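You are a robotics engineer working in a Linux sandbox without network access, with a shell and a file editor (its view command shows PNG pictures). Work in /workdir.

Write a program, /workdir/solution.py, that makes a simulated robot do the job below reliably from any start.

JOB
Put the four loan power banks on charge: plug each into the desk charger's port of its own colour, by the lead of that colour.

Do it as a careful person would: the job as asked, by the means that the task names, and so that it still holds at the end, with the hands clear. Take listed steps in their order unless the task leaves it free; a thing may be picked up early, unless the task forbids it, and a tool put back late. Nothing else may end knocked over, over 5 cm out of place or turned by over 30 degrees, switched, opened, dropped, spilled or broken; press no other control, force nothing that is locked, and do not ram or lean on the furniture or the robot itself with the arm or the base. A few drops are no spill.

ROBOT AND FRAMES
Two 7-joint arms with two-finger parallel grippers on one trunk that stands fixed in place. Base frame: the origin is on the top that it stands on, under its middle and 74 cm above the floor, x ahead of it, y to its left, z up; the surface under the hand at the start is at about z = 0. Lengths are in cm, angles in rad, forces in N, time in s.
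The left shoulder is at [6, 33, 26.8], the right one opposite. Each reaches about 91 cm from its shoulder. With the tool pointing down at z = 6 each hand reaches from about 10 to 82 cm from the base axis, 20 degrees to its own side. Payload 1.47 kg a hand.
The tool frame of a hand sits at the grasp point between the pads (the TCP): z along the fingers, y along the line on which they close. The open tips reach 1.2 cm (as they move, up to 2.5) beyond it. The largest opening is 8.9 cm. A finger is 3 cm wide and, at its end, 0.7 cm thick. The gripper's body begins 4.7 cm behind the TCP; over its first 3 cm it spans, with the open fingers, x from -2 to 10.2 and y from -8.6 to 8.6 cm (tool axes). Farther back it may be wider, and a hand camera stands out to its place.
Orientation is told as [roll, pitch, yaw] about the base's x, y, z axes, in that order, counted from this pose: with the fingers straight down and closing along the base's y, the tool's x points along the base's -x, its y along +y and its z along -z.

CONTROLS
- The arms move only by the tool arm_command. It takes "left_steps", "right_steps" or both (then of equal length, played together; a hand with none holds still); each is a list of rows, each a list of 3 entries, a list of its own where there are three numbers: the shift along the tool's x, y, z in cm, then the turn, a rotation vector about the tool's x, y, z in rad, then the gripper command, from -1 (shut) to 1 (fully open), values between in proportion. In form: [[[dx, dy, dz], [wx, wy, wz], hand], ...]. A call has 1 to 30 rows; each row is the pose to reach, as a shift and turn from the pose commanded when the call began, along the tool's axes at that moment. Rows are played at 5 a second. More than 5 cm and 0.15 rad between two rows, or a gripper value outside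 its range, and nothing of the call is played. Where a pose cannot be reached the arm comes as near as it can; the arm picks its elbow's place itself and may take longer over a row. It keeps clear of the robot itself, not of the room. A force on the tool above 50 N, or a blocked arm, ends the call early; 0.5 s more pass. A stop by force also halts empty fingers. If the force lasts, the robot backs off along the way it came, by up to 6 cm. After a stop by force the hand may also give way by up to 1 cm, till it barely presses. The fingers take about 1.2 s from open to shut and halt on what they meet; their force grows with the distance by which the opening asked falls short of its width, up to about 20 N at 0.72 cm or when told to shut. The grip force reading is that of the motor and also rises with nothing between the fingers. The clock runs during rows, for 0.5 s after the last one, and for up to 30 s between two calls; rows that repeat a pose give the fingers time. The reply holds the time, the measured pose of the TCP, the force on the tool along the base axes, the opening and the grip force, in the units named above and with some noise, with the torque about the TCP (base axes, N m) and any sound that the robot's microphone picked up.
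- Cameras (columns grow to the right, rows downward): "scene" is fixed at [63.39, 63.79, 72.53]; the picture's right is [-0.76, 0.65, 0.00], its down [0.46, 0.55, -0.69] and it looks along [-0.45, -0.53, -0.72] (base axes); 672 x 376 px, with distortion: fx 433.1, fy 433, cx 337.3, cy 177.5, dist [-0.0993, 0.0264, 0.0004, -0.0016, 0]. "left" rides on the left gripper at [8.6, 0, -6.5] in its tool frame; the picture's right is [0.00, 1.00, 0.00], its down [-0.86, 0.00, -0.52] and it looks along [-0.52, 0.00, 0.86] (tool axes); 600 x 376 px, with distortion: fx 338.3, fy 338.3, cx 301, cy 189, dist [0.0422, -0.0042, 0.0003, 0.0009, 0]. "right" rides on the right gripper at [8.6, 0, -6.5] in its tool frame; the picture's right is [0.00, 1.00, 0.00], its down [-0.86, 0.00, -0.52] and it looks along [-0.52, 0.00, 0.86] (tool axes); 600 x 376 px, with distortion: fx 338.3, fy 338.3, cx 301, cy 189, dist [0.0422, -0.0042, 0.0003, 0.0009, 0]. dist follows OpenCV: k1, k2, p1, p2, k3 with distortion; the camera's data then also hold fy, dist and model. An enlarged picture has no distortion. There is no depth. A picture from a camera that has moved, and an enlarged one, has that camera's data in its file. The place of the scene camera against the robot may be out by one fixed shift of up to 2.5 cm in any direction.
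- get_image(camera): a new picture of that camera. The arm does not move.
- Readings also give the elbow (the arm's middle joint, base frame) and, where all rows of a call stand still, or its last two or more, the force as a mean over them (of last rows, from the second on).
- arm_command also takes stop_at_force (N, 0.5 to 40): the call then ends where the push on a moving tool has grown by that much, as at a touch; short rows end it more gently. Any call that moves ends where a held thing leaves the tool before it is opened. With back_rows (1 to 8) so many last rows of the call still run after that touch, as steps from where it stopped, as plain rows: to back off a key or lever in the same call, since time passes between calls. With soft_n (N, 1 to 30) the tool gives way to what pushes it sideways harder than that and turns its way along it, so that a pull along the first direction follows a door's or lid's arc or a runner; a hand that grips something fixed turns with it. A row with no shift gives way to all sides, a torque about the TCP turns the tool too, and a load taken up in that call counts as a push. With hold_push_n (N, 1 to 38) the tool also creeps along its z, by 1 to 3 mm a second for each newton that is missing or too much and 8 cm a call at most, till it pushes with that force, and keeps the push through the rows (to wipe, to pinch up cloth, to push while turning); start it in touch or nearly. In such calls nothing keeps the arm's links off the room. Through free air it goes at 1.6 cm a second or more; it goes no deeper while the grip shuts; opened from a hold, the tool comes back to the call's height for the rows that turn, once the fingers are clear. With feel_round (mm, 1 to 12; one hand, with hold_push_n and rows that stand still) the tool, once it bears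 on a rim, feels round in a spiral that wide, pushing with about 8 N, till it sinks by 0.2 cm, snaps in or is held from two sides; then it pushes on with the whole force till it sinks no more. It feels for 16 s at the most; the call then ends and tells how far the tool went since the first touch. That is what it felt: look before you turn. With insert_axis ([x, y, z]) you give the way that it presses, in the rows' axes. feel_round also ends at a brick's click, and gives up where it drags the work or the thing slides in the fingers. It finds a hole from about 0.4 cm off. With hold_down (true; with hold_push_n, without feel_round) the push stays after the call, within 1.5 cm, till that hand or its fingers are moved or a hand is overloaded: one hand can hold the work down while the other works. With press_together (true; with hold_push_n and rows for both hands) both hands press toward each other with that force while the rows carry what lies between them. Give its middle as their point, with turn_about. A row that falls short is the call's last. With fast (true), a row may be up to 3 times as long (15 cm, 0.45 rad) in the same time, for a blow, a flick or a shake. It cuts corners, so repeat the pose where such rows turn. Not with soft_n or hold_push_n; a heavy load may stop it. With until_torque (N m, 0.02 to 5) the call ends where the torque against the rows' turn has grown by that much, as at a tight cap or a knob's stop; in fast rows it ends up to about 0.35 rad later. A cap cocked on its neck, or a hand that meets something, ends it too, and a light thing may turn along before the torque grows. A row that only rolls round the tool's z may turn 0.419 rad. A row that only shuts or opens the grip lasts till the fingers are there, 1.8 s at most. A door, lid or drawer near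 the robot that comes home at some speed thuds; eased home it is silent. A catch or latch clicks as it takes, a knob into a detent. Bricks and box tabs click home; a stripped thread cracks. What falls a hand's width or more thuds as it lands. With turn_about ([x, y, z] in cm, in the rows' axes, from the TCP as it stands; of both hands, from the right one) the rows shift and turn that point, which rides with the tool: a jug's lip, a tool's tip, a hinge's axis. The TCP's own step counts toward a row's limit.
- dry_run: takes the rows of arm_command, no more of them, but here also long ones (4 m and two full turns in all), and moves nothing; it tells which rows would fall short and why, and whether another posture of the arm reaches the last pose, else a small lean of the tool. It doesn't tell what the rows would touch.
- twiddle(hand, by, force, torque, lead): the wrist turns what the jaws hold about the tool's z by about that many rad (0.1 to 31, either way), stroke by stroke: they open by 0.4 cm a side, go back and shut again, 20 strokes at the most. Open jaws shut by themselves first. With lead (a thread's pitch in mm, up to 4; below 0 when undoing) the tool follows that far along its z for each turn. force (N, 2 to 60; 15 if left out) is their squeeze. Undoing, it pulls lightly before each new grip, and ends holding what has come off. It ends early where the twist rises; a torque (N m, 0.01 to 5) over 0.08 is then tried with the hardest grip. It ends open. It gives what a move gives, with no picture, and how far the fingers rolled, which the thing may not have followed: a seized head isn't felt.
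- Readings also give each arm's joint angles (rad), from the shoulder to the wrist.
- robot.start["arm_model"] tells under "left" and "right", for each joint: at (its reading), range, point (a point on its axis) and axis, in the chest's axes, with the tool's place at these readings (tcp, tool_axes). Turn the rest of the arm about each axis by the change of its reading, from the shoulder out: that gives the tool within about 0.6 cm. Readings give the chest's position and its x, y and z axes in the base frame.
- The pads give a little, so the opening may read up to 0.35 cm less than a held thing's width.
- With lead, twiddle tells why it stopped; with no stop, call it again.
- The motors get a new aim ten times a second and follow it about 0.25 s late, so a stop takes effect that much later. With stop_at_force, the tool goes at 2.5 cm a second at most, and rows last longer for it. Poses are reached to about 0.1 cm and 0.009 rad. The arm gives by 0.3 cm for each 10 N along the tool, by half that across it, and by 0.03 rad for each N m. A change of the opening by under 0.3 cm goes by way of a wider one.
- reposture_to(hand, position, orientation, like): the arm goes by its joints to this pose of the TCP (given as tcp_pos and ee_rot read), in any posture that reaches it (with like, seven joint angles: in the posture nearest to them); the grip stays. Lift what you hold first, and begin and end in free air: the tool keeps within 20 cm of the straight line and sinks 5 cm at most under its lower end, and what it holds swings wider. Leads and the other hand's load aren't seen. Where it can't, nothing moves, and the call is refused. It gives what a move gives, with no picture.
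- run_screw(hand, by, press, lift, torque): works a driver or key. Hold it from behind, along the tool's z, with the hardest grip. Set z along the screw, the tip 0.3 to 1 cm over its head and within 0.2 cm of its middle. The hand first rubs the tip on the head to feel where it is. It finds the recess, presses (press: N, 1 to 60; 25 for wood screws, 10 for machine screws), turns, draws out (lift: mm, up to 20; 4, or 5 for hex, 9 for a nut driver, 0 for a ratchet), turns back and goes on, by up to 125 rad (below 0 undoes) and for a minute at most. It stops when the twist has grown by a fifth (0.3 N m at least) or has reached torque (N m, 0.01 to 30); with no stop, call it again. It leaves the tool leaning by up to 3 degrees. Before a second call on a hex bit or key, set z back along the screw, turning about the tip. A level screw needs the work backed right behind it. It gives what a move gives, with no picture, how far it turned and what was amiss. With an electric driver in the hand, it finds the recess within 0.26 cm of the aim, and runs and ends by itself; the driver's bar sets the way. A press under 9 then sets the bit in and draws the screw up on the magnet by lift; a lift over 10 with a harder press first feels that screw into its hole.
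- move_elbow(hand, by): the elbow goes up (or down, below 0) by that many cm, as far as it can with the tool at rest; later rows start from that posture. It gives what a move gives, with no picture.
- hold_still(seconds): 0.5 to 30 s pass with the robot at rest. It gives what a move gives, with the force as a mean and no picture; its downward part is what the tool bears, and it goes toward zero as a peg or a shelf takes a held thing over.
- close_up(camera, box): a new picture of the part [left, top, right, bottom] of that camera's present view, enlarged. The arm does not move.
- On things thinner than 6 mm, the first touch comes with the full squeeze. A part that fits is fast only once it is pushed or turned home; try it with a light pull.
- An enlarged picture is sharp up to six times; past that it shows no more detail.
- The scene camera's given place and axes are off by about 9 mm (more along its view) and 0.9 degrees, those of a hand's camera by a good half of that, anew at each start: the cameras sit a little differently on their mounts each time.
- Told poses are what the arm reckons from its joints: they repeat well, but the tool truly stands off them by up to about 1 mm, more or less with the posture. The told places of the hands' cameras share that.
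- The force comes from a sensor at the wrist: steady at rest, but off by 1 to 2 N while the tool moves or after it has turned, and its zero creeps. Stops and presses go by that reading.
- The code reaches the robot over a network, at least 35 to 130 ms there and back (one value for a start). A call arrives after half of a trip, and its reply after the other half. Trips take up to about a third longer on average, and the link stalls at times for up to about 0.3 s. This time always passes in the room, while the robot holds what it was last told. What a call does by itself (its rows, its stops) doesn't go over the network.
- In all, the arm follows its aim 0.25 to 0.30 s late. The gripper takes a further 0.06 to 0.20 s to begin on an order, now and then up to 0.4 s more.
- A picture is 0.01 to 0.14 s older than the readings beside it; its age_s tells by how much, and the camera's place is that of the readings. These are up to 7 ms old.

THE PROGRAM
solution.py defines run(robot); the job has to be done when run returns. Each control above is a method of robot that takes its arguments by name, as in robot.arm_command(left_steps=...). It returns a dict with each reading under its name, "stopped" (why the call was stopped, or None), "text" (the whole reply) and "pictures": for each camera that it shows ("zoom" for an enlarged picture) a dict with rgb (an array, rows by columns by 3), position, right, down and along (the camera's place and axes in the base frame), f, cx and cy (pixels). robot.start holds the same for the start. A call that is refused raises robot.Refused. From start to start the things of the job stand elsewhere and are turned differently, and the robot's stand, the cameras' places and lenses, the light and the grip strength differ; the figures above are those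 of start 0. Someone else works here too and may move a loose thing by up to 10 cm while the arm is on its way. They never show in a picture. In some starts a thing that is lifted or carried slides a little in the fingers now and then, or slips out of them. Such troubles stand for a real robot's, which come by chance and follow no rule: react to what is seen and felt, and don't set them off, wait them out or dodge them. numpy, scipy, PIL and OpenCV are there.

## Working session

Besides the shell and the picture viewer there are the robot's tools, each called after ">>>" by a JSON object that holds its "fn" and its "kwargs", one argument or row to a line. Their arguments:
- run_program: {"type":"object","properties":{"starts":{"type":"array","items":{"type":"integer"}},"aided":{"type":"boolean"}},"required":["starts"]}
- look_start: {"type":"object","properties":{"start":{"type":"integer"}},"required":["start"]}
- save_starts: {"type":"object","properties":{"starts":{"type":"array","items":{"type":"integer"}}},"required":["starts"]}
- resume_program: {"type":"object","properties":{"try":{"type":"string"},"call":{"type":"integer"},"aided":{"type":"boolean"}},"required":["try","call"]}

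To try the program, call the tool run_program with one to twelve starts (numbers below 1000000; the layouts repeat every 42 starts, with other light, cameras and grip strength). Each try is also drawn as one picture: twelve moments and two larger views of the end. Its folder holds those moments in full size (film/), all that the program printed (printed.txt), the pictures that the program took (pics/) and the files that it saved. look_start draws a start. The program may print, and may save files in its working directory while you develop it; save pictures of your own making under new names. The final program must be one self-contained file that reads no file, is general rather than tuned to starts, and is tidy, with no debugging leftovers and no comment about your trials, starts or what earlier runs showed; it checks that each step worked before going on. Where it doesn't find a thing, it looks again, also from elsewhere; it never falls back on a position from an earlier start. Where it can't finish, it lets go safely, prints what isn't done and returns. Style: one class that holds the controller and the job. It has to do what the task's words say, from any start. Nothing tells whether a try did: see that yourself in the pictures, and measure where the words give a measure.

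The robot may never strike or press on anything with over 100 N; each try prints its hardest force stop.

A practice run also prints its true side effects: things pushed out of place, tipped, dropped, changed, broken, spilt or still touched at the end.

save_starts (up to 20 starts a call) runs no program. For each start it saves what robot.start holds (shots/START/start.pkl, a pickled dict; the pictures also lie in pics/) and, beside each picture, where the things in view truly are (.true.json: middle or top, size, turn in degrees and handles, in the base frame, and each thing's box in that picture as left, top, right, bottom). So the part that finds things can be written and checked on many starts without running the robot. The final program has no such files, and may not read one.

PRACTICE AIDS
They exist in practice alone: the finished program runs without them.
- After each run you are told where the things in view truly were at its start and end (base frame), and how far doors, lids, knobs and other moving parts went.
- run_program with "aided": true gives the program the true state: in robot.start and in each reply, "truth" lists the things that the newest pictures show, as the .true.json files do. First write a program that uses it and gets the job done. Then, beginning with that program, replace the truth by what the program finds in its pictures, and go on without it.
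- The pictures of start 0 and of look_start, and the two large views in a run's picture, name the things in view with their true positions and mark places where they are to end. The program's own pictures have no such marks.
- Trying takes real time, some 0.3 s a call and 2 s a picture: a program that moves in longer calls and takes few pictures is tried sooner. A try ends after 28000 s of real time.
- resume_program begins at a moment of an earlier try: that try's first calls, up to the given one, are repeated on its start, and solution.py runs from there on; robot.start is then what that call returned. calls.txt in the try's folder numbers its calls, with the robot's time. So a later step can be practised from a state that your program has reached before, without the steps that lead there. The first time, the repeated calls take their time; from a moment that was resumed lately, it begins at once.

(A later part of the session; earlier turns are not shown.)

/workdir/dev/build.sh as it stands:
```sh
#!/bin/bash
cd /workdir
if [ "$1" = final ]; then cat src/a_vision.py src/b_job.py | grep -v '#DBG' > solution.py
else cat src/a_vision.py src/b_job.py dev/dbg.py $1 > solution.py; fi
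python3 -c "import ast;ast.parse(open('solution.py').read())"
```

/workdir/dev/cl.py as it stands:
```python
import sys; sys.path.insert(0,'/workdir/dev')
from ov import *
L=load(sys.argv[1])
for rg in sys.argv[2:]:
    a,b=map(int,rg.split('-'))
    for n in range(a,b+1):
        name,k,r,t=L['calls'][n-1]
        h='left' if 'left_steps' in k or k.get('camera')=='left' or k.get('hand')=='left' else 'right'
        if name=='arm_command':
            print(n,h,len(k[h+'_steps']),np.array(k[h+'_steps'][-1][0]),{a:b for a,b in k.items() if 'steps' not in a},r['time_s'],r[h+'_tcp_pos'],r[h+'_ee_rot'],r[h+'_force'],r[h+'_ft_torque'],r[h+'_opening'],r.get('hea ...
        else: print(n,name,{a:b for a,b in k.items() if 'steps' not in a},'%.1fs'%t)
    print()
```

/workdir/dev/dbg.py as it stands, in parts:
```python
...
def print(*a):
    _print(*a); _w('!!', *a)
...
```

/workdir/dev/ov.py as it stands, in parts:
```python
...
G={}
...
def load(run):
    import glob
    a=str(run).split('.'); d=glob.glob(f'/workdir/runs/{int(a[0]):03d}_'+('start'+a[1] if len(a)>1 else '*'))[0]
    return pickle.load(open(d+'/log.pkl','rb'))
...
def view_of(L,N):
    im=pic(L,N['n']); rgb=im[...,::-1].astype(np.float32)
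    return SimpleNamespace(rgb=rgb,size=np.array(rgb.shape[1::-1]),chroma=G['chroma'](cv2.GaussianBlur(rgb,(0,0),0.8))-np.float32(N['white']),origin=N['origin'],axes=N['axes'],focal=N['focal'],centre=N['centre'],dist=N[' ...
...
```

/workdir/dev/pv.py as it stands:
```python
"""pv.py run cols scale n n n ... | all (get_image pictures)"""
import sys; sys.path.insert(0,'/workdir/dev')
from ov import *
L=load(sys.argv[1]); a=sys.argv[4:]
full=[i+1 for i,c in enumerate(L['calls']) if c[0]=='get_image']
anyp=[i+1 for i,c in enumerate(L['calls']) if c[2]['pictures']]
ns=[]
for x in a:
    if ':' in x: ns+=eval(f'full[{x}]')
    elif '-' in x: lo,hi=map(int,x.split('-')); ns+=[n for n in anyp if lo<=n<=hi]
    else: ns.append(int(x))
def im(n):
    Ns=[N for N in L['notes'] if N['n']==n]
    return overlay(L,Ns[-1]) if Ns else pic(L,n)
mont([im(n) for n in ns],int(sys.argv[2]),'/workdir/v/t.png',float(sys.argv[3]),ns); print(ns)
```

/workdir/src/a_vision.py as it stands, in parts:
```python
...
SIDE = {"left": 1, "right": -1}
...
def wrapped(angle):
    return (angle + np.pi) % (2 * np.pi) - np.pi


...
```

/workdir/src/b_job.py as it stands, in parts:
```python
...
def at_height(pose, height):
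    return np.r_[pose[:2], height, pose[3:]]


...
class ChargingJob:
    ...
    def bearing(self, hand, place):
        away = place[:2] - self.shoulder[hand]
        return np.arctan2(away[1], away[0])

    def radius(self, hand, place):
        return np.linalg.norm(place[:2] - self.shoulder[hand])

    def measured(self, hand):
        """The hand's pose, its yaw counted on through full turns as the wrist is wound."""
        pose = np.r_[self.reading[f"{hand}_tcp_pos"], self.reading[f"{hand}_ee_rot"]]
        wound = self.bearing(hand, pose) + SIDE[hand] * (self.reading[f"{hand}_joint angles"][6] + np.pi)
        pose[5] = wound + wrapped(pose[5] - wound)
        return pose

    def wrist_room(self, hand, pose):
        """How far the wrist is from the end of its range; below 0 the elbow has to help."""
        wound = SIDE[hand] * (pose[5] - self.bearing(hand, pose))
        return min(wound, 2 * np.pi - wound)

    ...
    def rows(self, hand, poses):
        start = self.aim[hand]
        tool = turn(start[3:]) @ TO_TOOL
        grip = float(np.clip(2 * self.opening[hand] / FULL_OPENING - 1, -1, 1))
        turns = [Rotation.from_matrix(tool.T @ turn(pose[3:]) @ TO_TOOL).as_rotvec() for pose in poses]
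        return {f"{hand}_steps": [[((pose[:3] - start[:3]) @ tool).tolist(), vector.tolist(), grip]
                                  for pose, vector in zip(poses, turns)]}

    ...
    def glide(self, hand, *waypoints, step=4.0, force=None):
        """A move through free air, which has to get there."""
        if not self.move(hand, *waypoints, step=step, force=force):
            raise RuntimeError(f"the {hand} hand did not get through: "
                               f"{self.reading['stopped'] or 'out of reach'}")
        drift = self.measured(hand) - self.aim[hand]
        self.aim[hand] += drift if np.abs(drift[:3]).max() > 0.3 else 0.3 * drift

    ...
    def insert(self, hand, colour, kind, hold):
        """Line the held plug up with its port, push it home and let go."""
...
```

```bash
cd /workdir && cat > /tmp/t.py <<'E'
import sys; sys.path.insert(0,'/workdir/dev')
from ov import *
for run,ns in (('14.1',[136]),('14.7',[106,107,145,146]),('14.11',[43])):
    L=load(run)
    for n in ns:
        name,k,r,t=L['calls'][n-1]; print(run,n,[(np.round(a,1).tolist(),np.round(b,2).tolist()) for a,b,_ in list(k.values())[0]],'\n',r['text'])
        p=[c for c in L['calls'][:n] if c[0]=='arm_command'][-1][2]
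        print({k:v for k,v in p.items() if 'joint' in k or 'elbow' in k or 'tcp' in k or 'rot' in k})
import pickle
s=pickle.load(open('/workdir/shots/0/start.pkl','rb'))
for h in ('left','right'):
    for k,v in s['arm_model'][h].items(): print(h,k,v)
E
python3 /tmp/t.py
```

```text
14.1 136 [([0.0, 0.0, 0.0], [0.0, 0.0, 0.0]), ([0.1, -2.8, 4.8], [-0.4, -0.07, 1.03]), ([0.1, -5.5, 9.7], [-0.71, -0.09, 2.1]), ([0.2, -8.3, 14.5], [0.83, -0.04, -2.82]), ([0.2, -11.0, 19.4], [0.44, -0.23, -1.75]), ([0.3, -13.8, 24.2], [0.13, -0.4, -0.63]), ([-3.1, -13.8, 31.9], [0.13, -0.4, -0.63])] 
 right hand would fall short: row 4, 5, 6, 7 (row 4: joint 2, 7 at its end (1 is at the shoulder); short by 1.6 cm and 1.518 rad; another posture of the arm reaches the last pose)
{'left_tcp_pos': [30.04, 44.01, 32.03], 'left_ee_rot': [-0.004, 0.002, 0.695], 'left_joint angles': [-0.379, -0.744, -0.037, 2.4, -0.021, 1.485, -2.85], 'left_elbow': [-8.91, 27.31, 51.88], 'right_tcp_pos': [36.79, -29.86, 33.12], 'right_ee_rot': [0.0, 0.41, 0.007], 'right_joint angles': [0.756, -0.271, -0.586, 1.948, -0.066, 1.824, -2.934], 'right_elbow': [5.41, -37.59, 56.21], "right joints allow a turn about the tool's z of": [6.109, -0.175]}
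14.7 106 [([0.0, 0.0, 0.0], [0.0, 0.0, 0.0]), ([7.6, 7.0, 7.0], [0.0, -0.0, 0.41]), ([18.9, 14.7, 14.0], [0.0, -0.0, 0.61]), ([30.4, 15.1, 21.1], [0.0, -0.0, 0.91]), ([30.4, 15.1, 29.4], [0.0, -0.0, 0.91])] 
 right hand would fall short: row 5 (row 5: joint 1, 2 at its end (1 is at the shoulder); short by 2.7 cm and 0.0 rad; another posture of the arm reaches the last pose)
{'left_tcp_pos': [29.97, 44.0, 31.99], 'left_ee_rot': [0.005, 0.002, 0.7], 'left_joint angles': [-0.023, -0.78, -0.267, 2.395, -0.19, 1.513, -2.646], 'left_elbow': [-10.99, 34.01, 51.22], 'right_tcp_pos': [30.03, -44.0, 32.06], 'right_ee_rot': [0.003, 0.004, -0.697], 'right_joint angles': [2.452, 0.756, -2.971, 2.395, 0.12, 1.497, -3.019], 'right_elbow': [-6.01, -21.91, 51.72], "left joints allow a turn about the tool's z of": [1.92, -6.283]}
14.7 107 [([0.0, 0.0, 0.0], [0.0, 0.0, 0.0]), ([5.8, -10.1, 4.2], [-0.0, -0.0, 0.55]), ([17.6, -17.8, 8.4], [-0.0, -0.0, 1.21]), ([28.2, -20.9, 12.6], [-0.0, -0.0, 1.72]), ([37.6, -27.8, 16.8], [0.0, -0.0, 2.06]), ([47.0, -34.8, 21.0], [0.0, -0.0, 2.31]), ([47.0, -34.8, 29.4], [0.0, -0.0, 2.31])] 
 left hand would fall short: row 6, 7 (row 6: joint 1 at its end (1 is at the shoulder); short by 2.9 cm and 0.052 rad; another posture of the arm reaches the last pose)
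{'left_tcp_pos': [29.97, 44.0, 31.99], 'left_ee_rot': [0.005, 0.002, 0.7], 'left_joint angles': [-0.023, -0.78, -0.267, 2.395, -0.19, 1.513, -2.646], 'left_elbow': [-10.99, 34.01, 51.22], 'right_tcp_pos': [30.03, -44.0, 32.06], 'right_ee_rot': [0.003, 0.004, -0.697], 'right_joint angles': [2.452, 0.756, -2.971, 2.395, 0.12, 1.497, -3.019], 'right_elbow': [-6.01, -21.91, 51.72], "left joints allow a turn about the tool's z of": [1.92, -6.283]}
14.7 145 [([0.0, 0.0, 0.0], [0.0, 0.0, -0.0]), ([-5.2, -11.5, 9.7], [-0.02, -0.2, 0.06]), ([-10.4, -23.0, 19.5], [-0.02, -0.4, 0.09]), ([-13.6, -23.0, 27.2], [-0.02, -0.4, 0.09])] 
 right hand would fall short: row 2, 3, 4 (row 2: joint 1, 7 at its end (1 is at the shoulder); short by 9.1 cm and 0.122 rad; another posture of the arm reaches the last pose)
{'left_tcp_pos': [30.22, 43.81, 32.14], 'left_ee_rot': [0.0, 0.0, 0.698], 'left_joint angles': [0.557, -0.97, -0.578, 2.36, -0.469, 1.658, -2.283], 'left_elbow': [-10.89, 46.91, 47.02], 'right_tcp_pos': [36.57, -24.99, 33.0], 'right_ee_rot': [0.0, 0.402, 0.0], 'right_joint angles': [2.716, 0.253, -2.602, 1.943, 0.161, 1.819, -3.061], 'right_elbow': [4.41, -29.31, 56.3], "right joints allow a turn about the tool's z of": [6.283, 0.0]}
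14.7 146 [([0.0, 0.0, 0.0], [0.0, 0.0, -0.0]), ([-1.7, -3.8, 3.2], [-0.38, -0.06, 1.0]), ([-3.5, -7.7, 6.5], [-0.7, -0.08, 2.02]), ([-5.2, -11.5, 9.7], [0.91, -0.01, -2.94]), ([-6.9, -15.3, 13.0], [0.53, -0.17, -1.94]), ([-8.7, -19.1, 16.2], [0.22, -0.31, -0.94]), ([-10.4, -23.0, 19.5], [-0.02, -0.4, 0.09]), ([-13.6, -23.0, 27.2], [-0.02, -0.4, 0.09])] 
 right hand would fall short: row 4 (row 4: joint 3, 7 at its end (1 is at the shoulder); short by 3.4 cm and 3.264 rad; another posture of the arm reaches the last pose)
{'left_tcp_pos': [30.22, 43.81, 32.14], 'left_ee_rot': [0.0, 0.0, 0.698], 'left_joint angles': [0.557, -0.97, -0.578, 2.36, -0.469, 1.658, -2.283], 'left_elbow': [-10.89, 46.91, 47.02], 'right_tcp_pos': [36.57, -24.99, 33.0], 'right_ee_rot': [0.0, 0.402, 0.0], 'right_joint angles': [2.716, 0.253, -2.602, 1.943, 0.161, 1.819, -3.061], 'right_elbow': [4.41, -29.31, 56.3], "right joints allow a turn about the tool's z of": [6.283, 0.0]}
14.11 43 [([0.0, 0.0, 0.0], [0.0, 0.0, 0.0]), ([5.1, 9.1, 3.0], [-0.0, 0.0, 0.33]), ([14.1, 16.3, 6.0], [-0.0, 0.0, 0.62]), ([22.5, 21.6, 9.0], [-0.0, 0.0, 1.01]), ([30.0, 28.9, 12.0], [-0.0, 0.0, 1.51]), ([37.5, 36.1, 15.0], [-0.0, 0.0, 2.1]), ([45.0, 43.3, 18.0], [-0.0, 0.0, 2.74]), ([52.5, 50.5, 21.0], [0.0, -0.0, -2.88]), ([52.5, 50.5, 29.4], [0.0, -0.0, -2.88])] 
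 right hand would fall short: row 8, 9 (row 8: joint 7 at its end (1 is at the shoulder); short by 0.9 cm and 0.367 rad; another posture of the arm reaches the last pose)
{'left_tcp_pos': [30.0, 43.99, 32.0], 'left_ee_rot': [0.0, 0.0, 0.698], 'left_joint angles': [0.6, -1.005, -0.597, 2.361, -0.499, 1.681, -2.251], 'left_elbow': [-10.79, 48.1, 46.19], 'right_tcp_pos': [30.03, -43.98, 32.07], 'right_ee_rot': [-0.002, 0.002, -0.698], 'right_joint angles': [-0.096, -0.764, -0.22, 2.393, -0.154, 1.506, -2.69], 'right_elbow': [-10.6, -32.6, 51.49], "left joints allow a turn about the tool's z of": [1.92, -6.283]}
left at [0.67265, -0.34086, -0.2714, 2.15321, -0.09198, 1.31912, -2.70212]
left range [[-3.05433, 3.05433], [-2.02458, 2.05949], [-3.05433, 3.05433], [-0.05236, 3.15905], [-3.05433, 3.05433], [-1.65806, 3.10669], [-3.05433, 3.05433]]
left point [[6.0, 33.0, 0.0], [6.0, 33.0, 0.0], [-1.66, 39.1, 27.62], [2.94, 37.24, 29.31], [35.01, 22.96, 28.24], [35.01, 22.96, 28.24], [41.88, 19.73, 18.54]]
left axis [[0.0, 0.0, -1.0], [0.623, 0.7822, 0.0], [0.2616, -0.2083, -0.9424], [0.4026, 0.911, -0.0897], [-0.8765, 0.4118, 0.2493], [0.4251, 0.9051, -0.0007], [0.0006, 0.0005, 1.0]]
left slides [False, False, False, False, False, False, False]
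left tcp [41.87, 19.72, 3.56]
left tool_axes [[-1.0, -0.0005, 0.0006], [-0.0005, 1.0, -0.0005], [-0.0006, -0.0005, -1.0]]
right at [1.08315, -0.41678, -0.41172, 2.12668, -0.16546, 1.40272, -2.4103]
right range [[-3.05433, 3.05433], [-2.02458, 2.05949], [-3.05433, 3.05433], [-0.05236, 3.15905], [-3.05433, 3.05433], [-1.65806, 3.10669], [-3.05433, 3.05433]]
right point [[6.0, -33.0, 0.0], [6.0, -33.0, 0.0], [0.44, -43.48, 26.8], [4.36, -40.58, 28.74], [31.3, -18.12, 30.55], [31.3, -18.12, 30.55], [36.96, -13.05, 20.84]]
right axis [[0.0, 0.0, 1.0], [-0.8834, 0.4686, 0.0], [-0.1897, -0.3576, 0.9144], [-0.6382, 0.7527, 0.162], [0.7339, 0.6583, -0.1674], [-0.6678, 0.7444, -0.0004], [0.0002, -0.0003, -1.0]]
right slides [False, False, False, False, False, False, False]
right tcp [36.96, -13.06, 5.86]
right tool_axes [[-1.0, 0.0, -0.0002], [0.0, 1.0, -0.0003], [0.0002, -0.0003, -1.0]]
```

```bash
cd /workdir && cat > dev/x1.py <<'E'
def tweak(job):
    def work():
        R=job.robot
        def rp(hand,pose):
            pose=np.array(pose,float); b=job.bearing(hand,pose)
            like=[-SIDE[hand]*b,-0.3,0,2.2,0,1.2,float(np.clip(SIDE[hand]*(pose[5]-b)-np.pi,-3,3))]
            t=job.reading['time_s']; rt=_tm.time()
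            try:
                job.reading=R.reposture_to(hand=hand,position=pose[:3].tolist(),orientation=wrapped(pose[3:]).tolist(),like=like)
            except R.Refused as e:
                print(hand,pose,'REFUSED',e); return
            job.aim[hand]=pose
            print(hand,pose,'room %.2f r %.0f'%(job.wrist_room(hand,pose),job.radius(hand,pose)),'dt %.1f real %.1f'%(job.reading['time_s']-t,_tm.time()-rt),job.measured(hand)-pose,job.reading[hand+'_joint angles'],job.reading[hand+'_elbow'],job.reading['stopped'])
            if pose[2]<20: print('    ',R.dry_run(**job.rows(hand,[at_height(pose,2.6)]))['text'])
        rp('left',[30,44,32,0,0,0.7]); print(job.reading['text'])
        for p in ([36,-30,33,0,0.4,0],[28,-43,17,0,0,-5.63],[36,-30,33,0,0.4,0],[39,-48,17,0,0,-0.09],[39,-48,17,0,0,0.1],[39,-48,17,0,0,0.4],[30,-44,32,0,0,-0.7],[19.5,-12,17,0,0,-1.6],[22,29,17,0,0,-4.1],[30,-44,32,0,0,-0.7],[22,-33,17,0,0,-1],[20,-33,17,0,0,-3],[23,-33,17,0,0,0],[55,-40,17,0,0,0.3],[36,-30,33,0,0.4,0],[30,-44,32,0,0,-0.7]): rp('right',p)
        for p in ([22.4,28.6,17,0,0,2.18],[16,-13,17,0,0,4.68],[16,-13,17,0,0,-1.6],[36,30,33,0,0.4,0],[50,45,17,0,0,-0.2],[36,33.5,17,0,0,0],[12,3,17,0,0,0]): rp('left',p)
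        job.glide('left',at_height(job.aim['left'],12)); print(job.measured('left'))
    job.work=work
E
dev/build.sh dev/x1.py; python3 dev/pv.py 14.3 4 0.75 186-219
```

```text
[187, 190, 193, 196, 199, 202, 205, 208, 211, 214, 217, 218]
```

>>> {"fn": "run_program", "kwargs": {
  "starts": [0],
  "aided": true
}}

```text
start 0: the program ran to its end; ended at 81 s after 41 calls; force stops 0; side effects: none; picture: runs/015_start0/film.png
truly, at the start (base frame, cm): blue charging lead middle [25.2, 37.8, 0.2]; wide blue plug middle [36.9, 40.2, 0.5], turned -93.0 degrees; small blue plug middle [36.5, 34.3, 0.4], turned -93.0 degrees; red charging lead middle [26.4, 4.7, 0.3]; wide red plug middle [23.6, 16.1, 0.5], turned 0.0 degrees; small red plug middle [29.6, 16.2, 0.4], turned 0.0 degrees; yellow charging lead middle [30.4, -1.3, 0.3]; wide yellow plug middle [39.0, -9.3, 0.5], turned -150.0 degrees; small yellow plug middle [34.0, -12.7, 0.4], turned -147.0 degrees; green charging lead middle [24.6, -42.2, 0.2]; wide green plug middle [35.9, -38.3, 0.5], turned -86.0 degrees; small green plug middle [36.2, -44.3, 0.4], turned -86.0 degrees
truly, at the end (base frame, cm): blue charging lead middle [25.2, 37.8, 0.2]; wide blue plug middle [36.9, 40.2, 0.5], turned -93.0 degrees; small blue plug middle [36.5, 34.3, 0.4], turned -93.0 degrees; red charging lead middle [26.4, 4.7, 0.3]; wide red plug middle [23.6, 16.1, 0.5], turned 0.0 degrees; small red plug middle [29.6, 16.2, 0.4], turned 0.0 degrees; yellow charging lead middle [30.4, -1.3, 0.3]; wide yellow plug middle [39.0, -9.3, 0.5], turned -150.0 degrees; small yellow plug middle [34.0, -12.7, 0.4], turned -147.0 degrees; green charging lead middle [24.6, -42.2, 0.2]; wide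 green plug middle [35.9, -38.3, 0.5], turned -86.0 degrees; small green plug middle [36.2, -44.3, 0.4], turned -86.0 degrees
    0.   -0.7] room 0.27 r 26 dt 1.4 real 0.9 [ 0.01  -0.03   0.03   0.002  0.002 -0.   ] [0.056, -0.796, -0.319, 2.391, -0.225, 1.522, -2.602] [-11.29, -35.61, 50.9] None
left [22.4  28.6  17.    0.    0.    2.18] room 2.44 r 17 dt 3.0 real 1.8 [-0.02  -0.01   0.02  -0.004  0.     0.002] [0.267, -1.225, 0.0, 3.018, -0.003, 1.347, -0.693] [-18.89, 39.81, 41.69] None
     left hand would fall short: row 1 (row 1: joint 4 at its end (1 is at the shoulder); short by 1.3 cm and 0.0 rad; another posture of the arm reaches the last pose)
left [ 16.   -13.    17.     0.     0.     4.68] room 0.25 r 47 dt 4.8 real 3.5 [-0.01   0.02   0.01  -0.002  0.004 -0.001] [1.271, 0.072, 0.089, 2.129, -0.007, 0.944, 2.901] [7.7, 25.89, 55.7] None
     every row is in reach
left [ 16.  -13.   17.    0.    0.   -1.6] room -0.24 r 47 dt 7.5 real 4.9 [-0.04  -0.02   0.     0.002  0.     0.003] [0.023, 0.394, 1.436, 2.114, -0.464, 1.025, -3.035] [17.79, 27.51, 53.58] None
     every row is in reach
left [36.  30.  33.   0.   0.4  0. ] room 0.10 r 30 dt 3.0 real 2.2 [-0.01   0.04   0.    -0.002  0.    -0.004] [0.6, -0.29, -0.449, 1.986, -0.051, 1.812, -2.955] [4.09, 37.11, 56.21] None
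left [50.  45.  17.   0.   0.  -0.2] room -0.47 r 46 dt 3.5 real 2.2 [ 0.06   0.04   0.03  -0.002  0.     0.003] [-1.609, 1.169, 1.78, 2.089, -1.119, 1.541, -2.822] [10.11, 59.69, 39.3] None
     every row is in reach
left [36.  33.5 17.   0.   0.   0. ] room -0.02 r 30 dt 3.5 real 2.1 [-0.04  -0.06  -0.06   0.    -0.002  0.002] [0.503, -0.597, -0.499, 2.695, -0.325, 1.007, -2.883] [-3.89, 41.3, 53.61] None
     every row is in reach
left [12.  3. 17.  0.  0.  0.] room 1.37 r 31 dt 2.4 real 1.6 [-0.08  -0.02   0.01   0.004 -0.003  0.002] [1.827, -0.548, -0.433, 2.676, -0.269, 0.991, -1.538] [10.99, 43.29, 54.3] None
     left hand would fall short: row 1 (row 1: the arm would meet the robot's body; short by 0.9 cm and 0.0 rad; no clear posture reaches the last pose from here; it does with the tool turned by [-0.262, 0.0, 0.0] rad about the base axes)
[12.03   2.99  11.98   0.004 -0.002  0.004]
not done: the wide red plug is not in its port
not done: the small red plug is not in its port
not done: the wide yellow plug is not in its port
not done: the small yellow plug is not in its port
not done: the wide green plug is not in its port
not done: the small green plug is not in its port
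not done: the wide blue plug is not in its port
not done: the small blue plug is not in its port
seated 0 real 62 cpu 0
```

View /workdir/v/t.png

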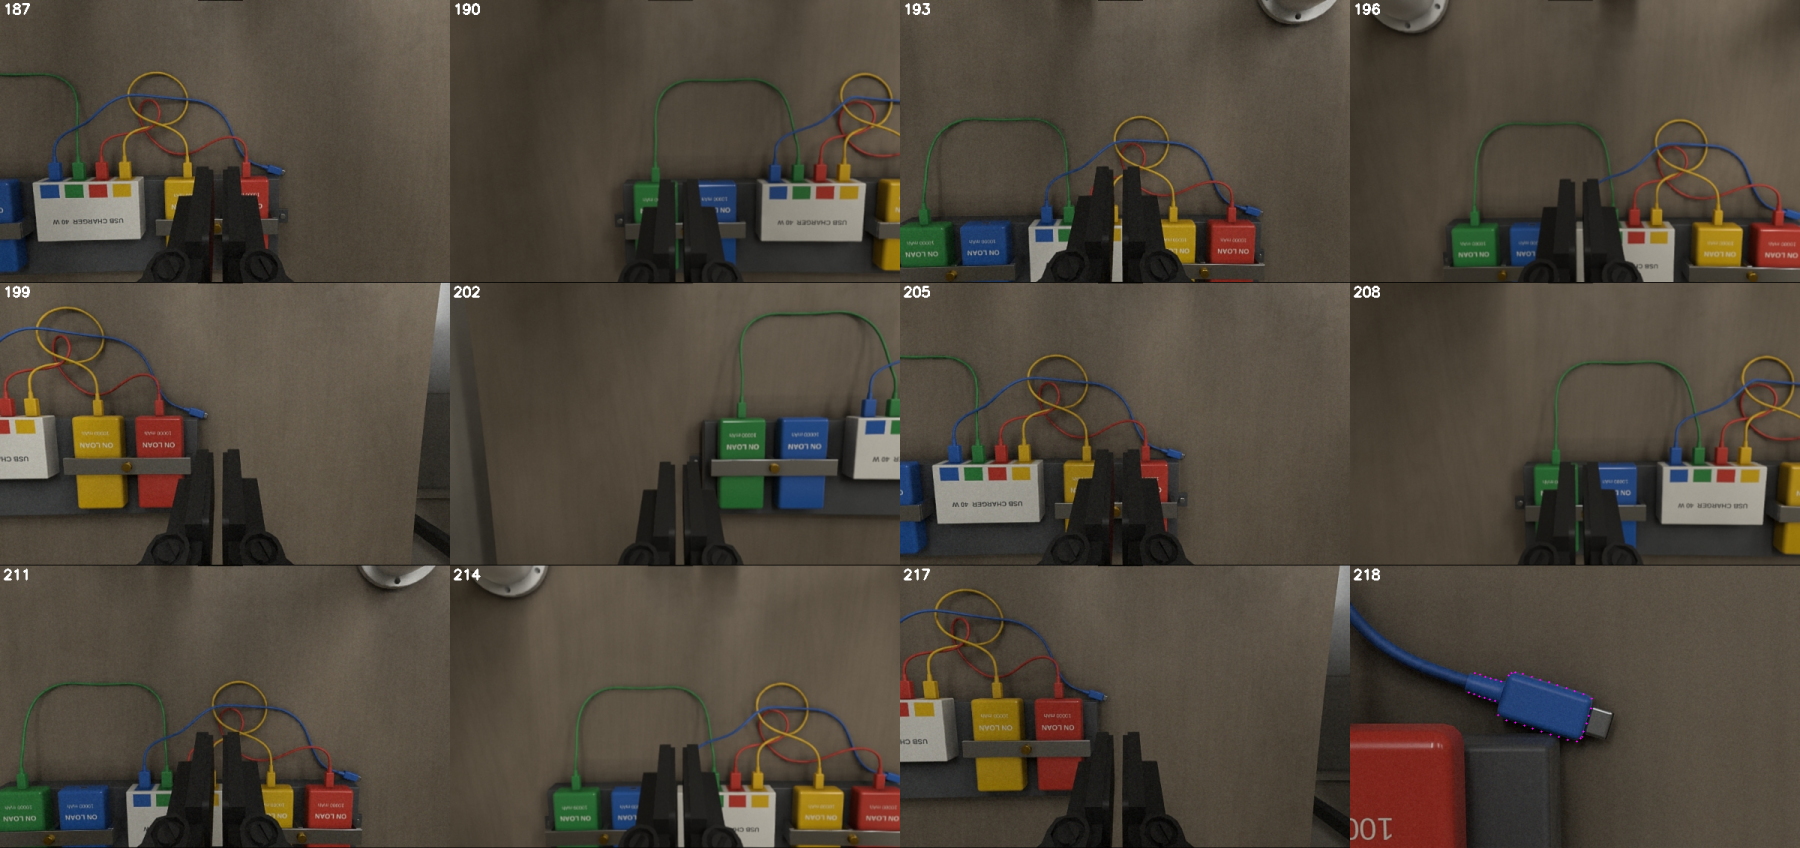

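```bash
cd /workdir && head -c 5200 runs/015_start0/printed.txt | cut -c1-230; for s in 1 3 7 11; do echo == $s; grep -E "spot|slide" runs/014_start$s/notes.txt | grep -B1 -A2 slide | cut -c1-140; done; python3 dev/cl.py 14.1 82-86 90-94;  python3 dev/cl.py 14.11 249-253
```

```text
left [30.  44.  32.   0.   0.   0.7] room 0.27 r 26 dt 1.5 real 1.0 [-0.08   0.01  -0.04  -0.009 -0.002  0.002] [0.054, -0.805, -0.321, 2.398, -0.223, 1.518, -2.602] [-11.6, 35.6, 50.69] None
time_s: 1.5
left_tcp_pos: [29.92, 44.01, 31.96]
left_ee_rot: [-0.009, -0.002, 0.702]
left_force: [0.8, 0.6, 1.4]
left_ft_torque: [-0.09, 0.14, 0.03]
left_opening: 8.89
left_finger_force: 0.1
left_joint angles: [0.054, -0.805, -0.321, 2.398, -0.223, 1.518, -2.602]
left_elbow: [-11.6, 35.6, 50.69]
right_tcp_pos: [36.96, -13.03, 32.65]
right_ee_rot: [0.0, 0.0, 0.0]
right_force: [0.0, 0.1, 0.0]
right_ft_torque: [-0.02, 0.0, 0.0]
right_opening: 8.89
right_finger_force: 0.1
right_joint angles: [1.084, -0.417, -0.412, 2.128, -0.166, 1.403, -2.41]
right_elbow: [4.41, -40.59, 55.51]
chest position: [0.02, 0.01, 26.8]
chest axes: [[1.0, 0.0002, 0.0], [-0.0002, 1.0, 0.0], [0.0, 0.0, 1.0]]
right [ 36.  -30.   33.    0.    0.4   0. ] room 0.10 r 30 dt 1.4 real 1.3 [ 0.03  -0.01   0.01   0.    -0.002 -0.002] [0.62, -0.293, -0.464, 1.986, -0.052, 1.81, -2.944] [4.09, -37.19, 56.2] None
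right [ 28.   -43.    17.     0.     0.    -5.63] room 1.08 r 24 dt 6.0 real 3.6 [ 0.05  -0.02   0.    -0.002  0.003  0.003] [-0.953, -0.892, 0.504, 2.84, 0.419, 1.162, 1.691] [-3.51, -15.3, 48.79] None
     every row is in reach
right [ 36.  -30.   33.    0.    0.4   0. ] room 0.10 r 30 dt 6.0 real 3.5 [ 0.01   0.01   0.     0.003 -0.002  0.003] [0.606, -0.291, -0.452, 1.988, -0.049, 1.81, -2.951] [4.11, -37.1, 56.18] None
right [ 39.   -48.    17.     0.     0.    -0.09] room -0.34 r 36 dt 1.7 real 1.6 [-0.05  -0.05  -0.03   0.005  0.004 -0.001] [0.634, -0.529, -0.998, 2.482, -0.511, 1.033, -3.065] [-1.28, -43.91, 53.49] None
     every row is in reach
right [ 39.  -48.   17.    0.    0.    0.1] room -0.53 r 36 dt 1.4 real 0.9 [-0.01  -0.02   0.01   0.002  0.    -0.001] [0.983, -0.986, -1.194, 2.433, -0.916, 1.351, -2.927] [-2.89, -55.19, 44.6] None
     every row is in reach
right [ 39.  -48.   17.    0.    0.    0.4] room -0.83 r 36 dt 1.3 real 0.8 [0.06  0.05  0.01  0.002 0.    0.001] [1.162, -1.37, -1.173, 2.396, -1.14, 1.682, -3.061] [-0.81, -60.91, 34.61] None
     every row is in reach
right [ 30.  -44.   32.    0.    0.   -0.7] room 0.27 r 26 dt 2.1 real 1.4 [ 0.05   0.01  -0.06  -0.005 -0.004  0.002] [0.056, -0.796, -0.316, 2.395, -0.23, 1.518, -2.599] [-11.31, -35.61, 50.9] None
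right [ 19.5 -12.   17.    0.    0.   -1.6] room 2.60 r 25 dt 2.7 real 2.3 [ 0.    -0.01   0.    -0.003 -0.002  0.001] [0.407, -0.873, 0.56, 2.815, 0.461, 1.162, -0.949] [-13.1, -38.19, 48.99] None
     every row is in reach
right [22.  29.  17.   0.   0.  -4.1] room 0.86 r 64 dt 4.4 real 3.0 [0.02  0.02  0.04  0.002 0.    0.004] [1.306, 0.644, 0.019, 1.302, -0.012, 1.197, 2.279] [11.63, -11.9, 47.09] None
     every row is in reach
right [ 30.  -44.   32.    0.    0.   -0.7] room 0.27 r 26 dt 6.3 real 4.6 [ 0.03   0.     0.03   0.     0.    -0.002] [0.056, -0.796, -0.318, 2.391, -0.225, 1.522, -2.599] [-11.29, -35.61, 50.89] None
right [ 22. -33.  17.   0.   0.  -1.] room 1.00 r 16 dt 1.6 real 1.5 [ 0.02   0.    -0.05  -0.002  0.     0.002] [0.035, -1.283, -0.031, 3.033, -0.031, 1.395, -2.112] [-20.59, -34.09, 40.09] None
     right hand would fall short: row 1 (row 1: joint 2, 4 at its end (1 is at the shoulder); short by 4.1 cm and 0.0 rad; another posture of the arm reaches the last pose)
right [ 20. -33.  17.   0.   0.  -3.] room 3.00 r 14 dt 3.0 real 2.2 [-0.01  -0.04  -0.02   0.003  0.     0.   ] [-0.002, -1.431, 0.005, 3.065, 0.002, 1.508, -0.143] [-22.28, -32.9, 36.09] None
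     right hand would fall short: row 1 (row 1: joint 2, 4 at its end (1 is at the shoulder); short by 7.3 cm and 0.0 rad; another posture of the arm reaches the last pose)
right [ 23. -33.  17.   0.   0.   0.] REFUSED it found no way there; nothing moved
right [ 55.  -40.   17.    0.    0.    0.3] room -0.44 r 49 dt 4.2 real 2.7 [ 0.03   0.    -0.02  -0.002  0.     0.   ] [-1.389, 0.682, 1.47, 1.99, -0.745, 1.187, -3.058] [14.63, -50.59, 49.2] None
     every row is in reach
right [ 36.  -30.   33.    0.    0.4   0. ] room 0.10 r 30 dt 3.1 real 2.1 [-0.02   0.02   0.    -0.004 -0.004 -0.   ] [0.604, -0.291, -0.447, 1.988, -0.054, 1.808, -2.948] [4.08, -37.1, 56.2] None
right [ 30.  -44.   32.    0.    0.   -0.7] room 0.27 r 26 dt 1.4 real 0.9 [ 0.01  -0.03   0.03   0.002  0.002 -0.   ] [0.056, -0.796, -0.319, 2.391, -0.225, 1.522, -2.602] [-11.29, -35.61, 50.9] None
left [22.4  28.6  17.    0.    0.    2.18] room 2.44 r 17 dt 3.0 real 1.8 [-0.02  -0.01   0.02  -0.004  0.     0.002] [0.267, -1.225, 0.0, 3.018, -0.003, 1.347, -0.693] [-18.89, 39.81, 41.69] None
     left hand would fall short: row 1 (row 1: joint 4 at its end (1 is at the shoulder); short by 1.3 cm and 0.0 rad; another posture of the arm reaches the last pose)
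left [ 16.   -13.    17.     0.     0.     4.68] room 0.25 r 47 dt 4.8 real 3.5 [-0.01   0.02   0.01  -0.002  0.004 -0.001] [1.271, 0.072, 0.089, 2.129, -0.007, 0.944, 2.901] [7.7, 25.89, 55.7] None
     every row is in reach
left [ 16.  -13.   17.    0.    0.   -1.6] room -0.24 r 47 dt 7.5 real 4.9 [-0.04  -0.02   0.     0.002  0.     0.003] [0.023, 0.394, 1.43
== 1
[81 111s] spot yellow [ 39.4 -30.6   0.5] wide [ 39.328 -30.692   0.45    0.      0.     -1.924] 0.012
[81 111s] slide out
[89 126s] spot yellow [ 38.56  -30.427   0.5  ] wide [ 38.486 -30.64    0.45    0.      0.     -1.951] 0.01
[89 126s] slide out
[97 140s] spot yellow [ 37.48 -30.48   0.5 ] wide [ 37.449 -30.495   0.45    0.      0.     -2.012] 0.01
[116 171s] spot yellow [ 32.92  -27.753   0.5  ] small [ 32.92  -27.732   0.4     0.      0.     -1.185] 0.019
== 3
[82 104s] spot yellow [ 39.52  -19.773   0.5  ] wide [ 39.473 -19.73    0.45    0.      0.     -1.216] 0.011
[82 104s] slide out
[90 119s] spot yellow [ 38.2   -19.123   0.5  ] wide [ 38.275 -19.269   0.45    0.      0.     -1.336] 0.01
[109 150s] spot yellow [ 30.64  -13.492   0.5  ] small [ 30.627 -13.39    0.4     0.      0.     -1.292] 0.02
--
[218 338s] spot blue [42.4   29.559  0.5  ] small [42.328 28.74   0.4    0.     0.     1.254] 0.047
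[218 338s] slide out
[254 416s] spot blue [42.52  29.528  0.5  ] small [42.343 28.72   0.4    0.     0.     1.252] 0.047
[254 416s] slide out
== 7
[231 249s] spot blue [40.12  23.139  0.5  ] small [40.298 23.524  0.4    0.     0.     1.063] 0.025
[231 249s] slide out
[239 264s] spot blue [38.32  23.381  0.5  ] small [38.321 23.417  0.4    0.     0.     1.125] 0.027
== 11
[248 372s] spot blue [43.84  40.141  0.5  ] small [43.876 40.279  0.4    0.     0.     1.069] 0.059
[248 372s] slide out
[256 390s] spot blue [43.96  41.213  0.5  ] small [43.681 40.737  0.4    0.     0.    -2.065] 0.083
[269 414s] spot blue [43.72  40.588  0.5  ] small [43.836 40.82   0.4    0.     0.     1.062] 0.029
[269 414s] slide out
[277 433s] spot blue [43.84 41.44  0.5 ] small [43.71  41.236  0.4    0.     0.     1.084] 0.054
[277 433s] slide out
82 right 6 [-11.381  -0.701  19.059] {} 113.8 [39.53, -30.74, 11.02] [-0.002, 0.204, 0.002] [0.4, -0.4, -0.1] [0.04, 0.04, -0.02] 0.41   1.4s
83 right 15 [-1.362  0.018  6.669] {'stop_at_force': 5} 117.5 [39.51, -30.67, 4.17] [-0.002, 0.204, 0.002] [0.1, 0.1, -0.1] [-0.02, 0.02, 0.0] 0.41   2.2s
84 right 12 [-0.216 -0.006  1.019] {'stop_at_force': 2} 120.1 [39.56, -30.72, 3.61] [0.002, 0.201, 0.002] [0.2, 0.1, 0.5] [-0.01, 0.02, 0.0] 0.41  stopped in row 9 (right hand): the force on the tool changed 2.4s
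85 right 10 [2.94  0.001 0.598] {'hold_push_n': 3} 122.7 [36.61, -30.67, 3.64] [0.0, 0.199, 0.002] [0.6, 0.2, 1.4] [-0.02, -0.01, -0.01] 0.41   3.5s
86 right 4 [ 1.472 -0.002 -7.242] {} 124.2 [36.57, -30.7, 11.06] [0.002, 0.199, 0.002] [0.3, -0.1, -0.1] [0.0, 0.04, -0.01] 0.41   1.1s

90 right 6 [-10.636  -0.658  19.395] {} 128.4 [38.71, -30.67, 11.07] [-0.003, 0.199, 0.0] [-0.1, 0.2, 0.3] [-0.05, -0.03, 0.01] 0.41   1.2s
91 right 15 [-1.349  0.015  6.687] {'stop_at_force': 5} 132.1 [38.63, -30.58, 4.14] [-0.002, 0.199, 0.0] [0.1, 0.0, -0.1] [0.0, 0.03, 0.01] 0.41   2.2s
92 right 12 [-0.224 -0.017  1.008] {'stop_at_force': 2} 134.3 [38.7, -30.62, 3.61] [-0.002, 0.199, 0.0] [0.0, 0.0, 0.4] [0.02, -0.01, -0.02] 0.41  stopped in row 8 (right hand): the force on the tool changed 2.2s
93 right 10 [ 2.94  -0.     0.596] {'hold_push_n': 3} 136.9 [35.88, -30.63, 3.63] [0.004, 0.197, 0.002] [1.4, -0.7, 3.4] [-0.07, -0.09, -0.01] 0.41   3.9s
94 right 4 [ 1.467 -0.002 -7.242] {} 138.4 [35.65, -30.63, 10.94] [0.003, 0.201, 0.0] [-0.5, -0.3, -0.3] [0.03, -0.05, -0.03] 0.41   1.1s

249 left 13 [-8.417 -2.503 20.332] {} 375.5 [43.91, 40.59, 10.95] [0.002, 0.003, 1.573] [0.3, 0.3, 1.2] [-0.03, 0.04, 0.0] 0.4   2.1s
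250 left 16 [-0.003  0.006  7.055] {'stop_at_force': 5} 379.4 [43.86, 40.58, 3.9] [0.0, 0.003, 1.573] [-0.1, -0.1, 0.0] [0.02, -0.01, 0.0] 0.4   2.3s
251 left 12 [-0.001 -0.005  1.041] {'stop_at_force': 2} 382.0 [43.95, 40.58, 3.28] [0.002, 0.002, 1.571] [-0.4, 0.1, 0.8] [-0.01, 0.01, 0.0] 0.29  stopped in row 10 (left hand): the force on the tool changed 1.9s
252 left 10 [-3.    -0.    -0.001] {'hold_push_n': 3} 384.7 [43.94, 43.68, 3.25] [0.002, -0.002, 1.571] [0.4, -0.6, 2.4] [-0.03, -0.06, 0.01] 0.36   4.8s
253 left 5 [ 0.003  0.    -7.72 ] {} 386.4 [43.92, 43.56, 10.94] [0.002, -0.004, 1.569] [-0.2, 0.0, -0.2] [-0.01, -0.03, 0.0] 0.36   2.2s
```

```bash
cd /workdir && python3 -c "
import json,glob
for t in json.load(open(glob.glob('shots/0/pics/*scene.true.json')[0])):
    if 'plug' not in t['name'] and 'lead' not in t['name']: print(t)
"; python3 dev/pv.py 14.3 3 1.0 2-33
```

```text
[3, 5, 7, 9, 11, 13, 15, 16, 17, 18, 19, 20, 21, 24, 26, 28, 30, 32]Traceback (most recent call last):
  File "<string>", line 4, in <module>
    if 'plug' not in t['name'] and 'lead' not in t['name']: print(t)
                     ~^^^^^^^^
TypeError: string indices must be integers, not 'str'
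```

View /workdir/v/t.png

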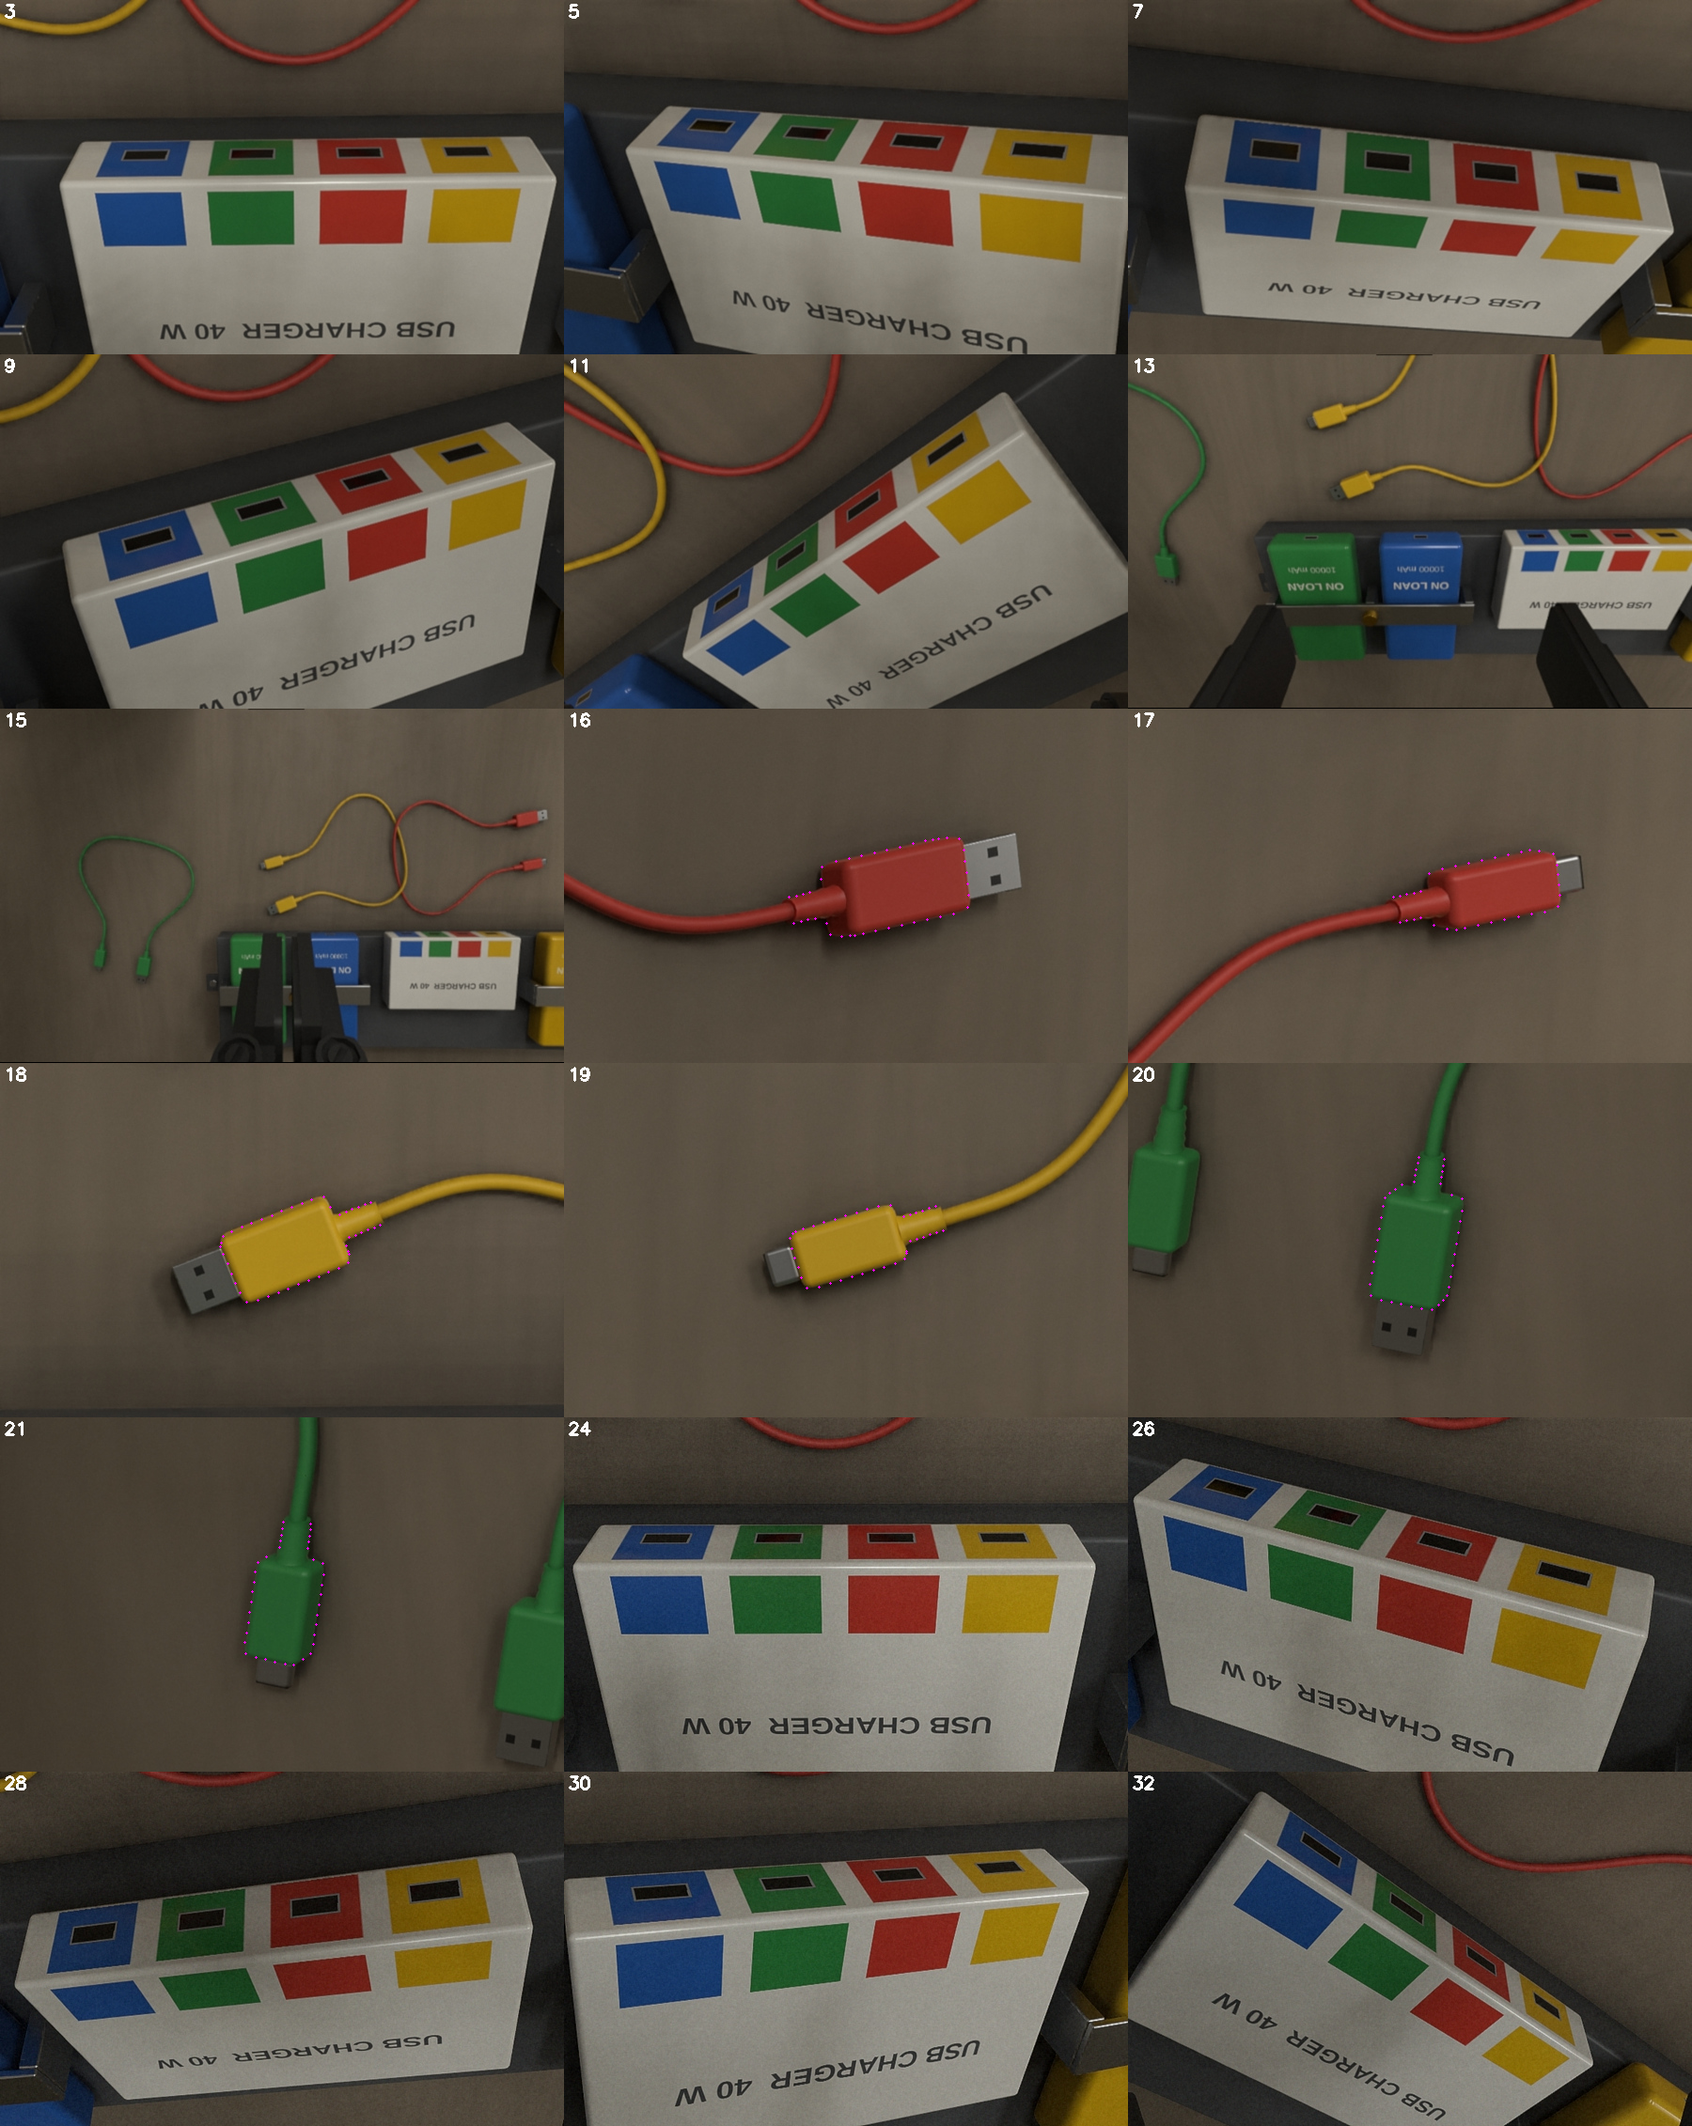

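```bash
cd /workdir && cat > /tmp/t.py <<'E'
import sys; sys.path.insert(0,'/workdir/dev')
from ov import *
L=load('14.3')
for t in L['calls'][14][2]['truth']:
    if 'plug' not in t['name'] and 'lead' not in t['name']: print(t)
N=[N for N in L['notes'] if N['n']==218][0]; v,im=view_of(L,N)
for z in (0,2.6,3,5.4):
    print(z,G['on_level'](v,[((1558-1350)/.75,(738-565)/.75),((1558-1350)/.75,370),((1464-1350)/.75,370),(20,(724-565)/.75)],z).round(2).tolist())
E
python3 /tmp/t.py; grep calibrated runs/014_start3/notes.txt
```

```text
0 [[43.25, 29.05, 0.0], [46.2, 29.01, 0.0], [46.2, 26.38, 0.0], [42.87, 23.71, 0.0]]
2.6 [[42.97, 29.31, 2.6], [45.73, 29.28, 2.6], [45.74, 26.81, 2.6], [42.61, 24.3, 2.6]]
3 [[42.93, 29.35, 3.0], [45.66, 29.32, 3.0], [45.67, 26.87, 3.0], [42.57, 24.39, 3.0]]
5.4 [[42.67, 29.59, 5.4], [45.23, 29.56, 5.4], [45.24, 27.27, 5.4], [42.34, 24.94, 5.4]]
[11 14s] calibrated right [-0.032 -0.146 -0.317 -0.004  0.01  -0.01 ] [42.51   0.01   4.061  0.     0.     0.003] [ 0.027 -0.076]
[32 37s] calibrated left [ 0.327  0.58   0.301 -0.007 -0.004 -0.   ] [42.458  0.043  4.247  0.     0.     0.003] [ 0.019 -0.062]
```

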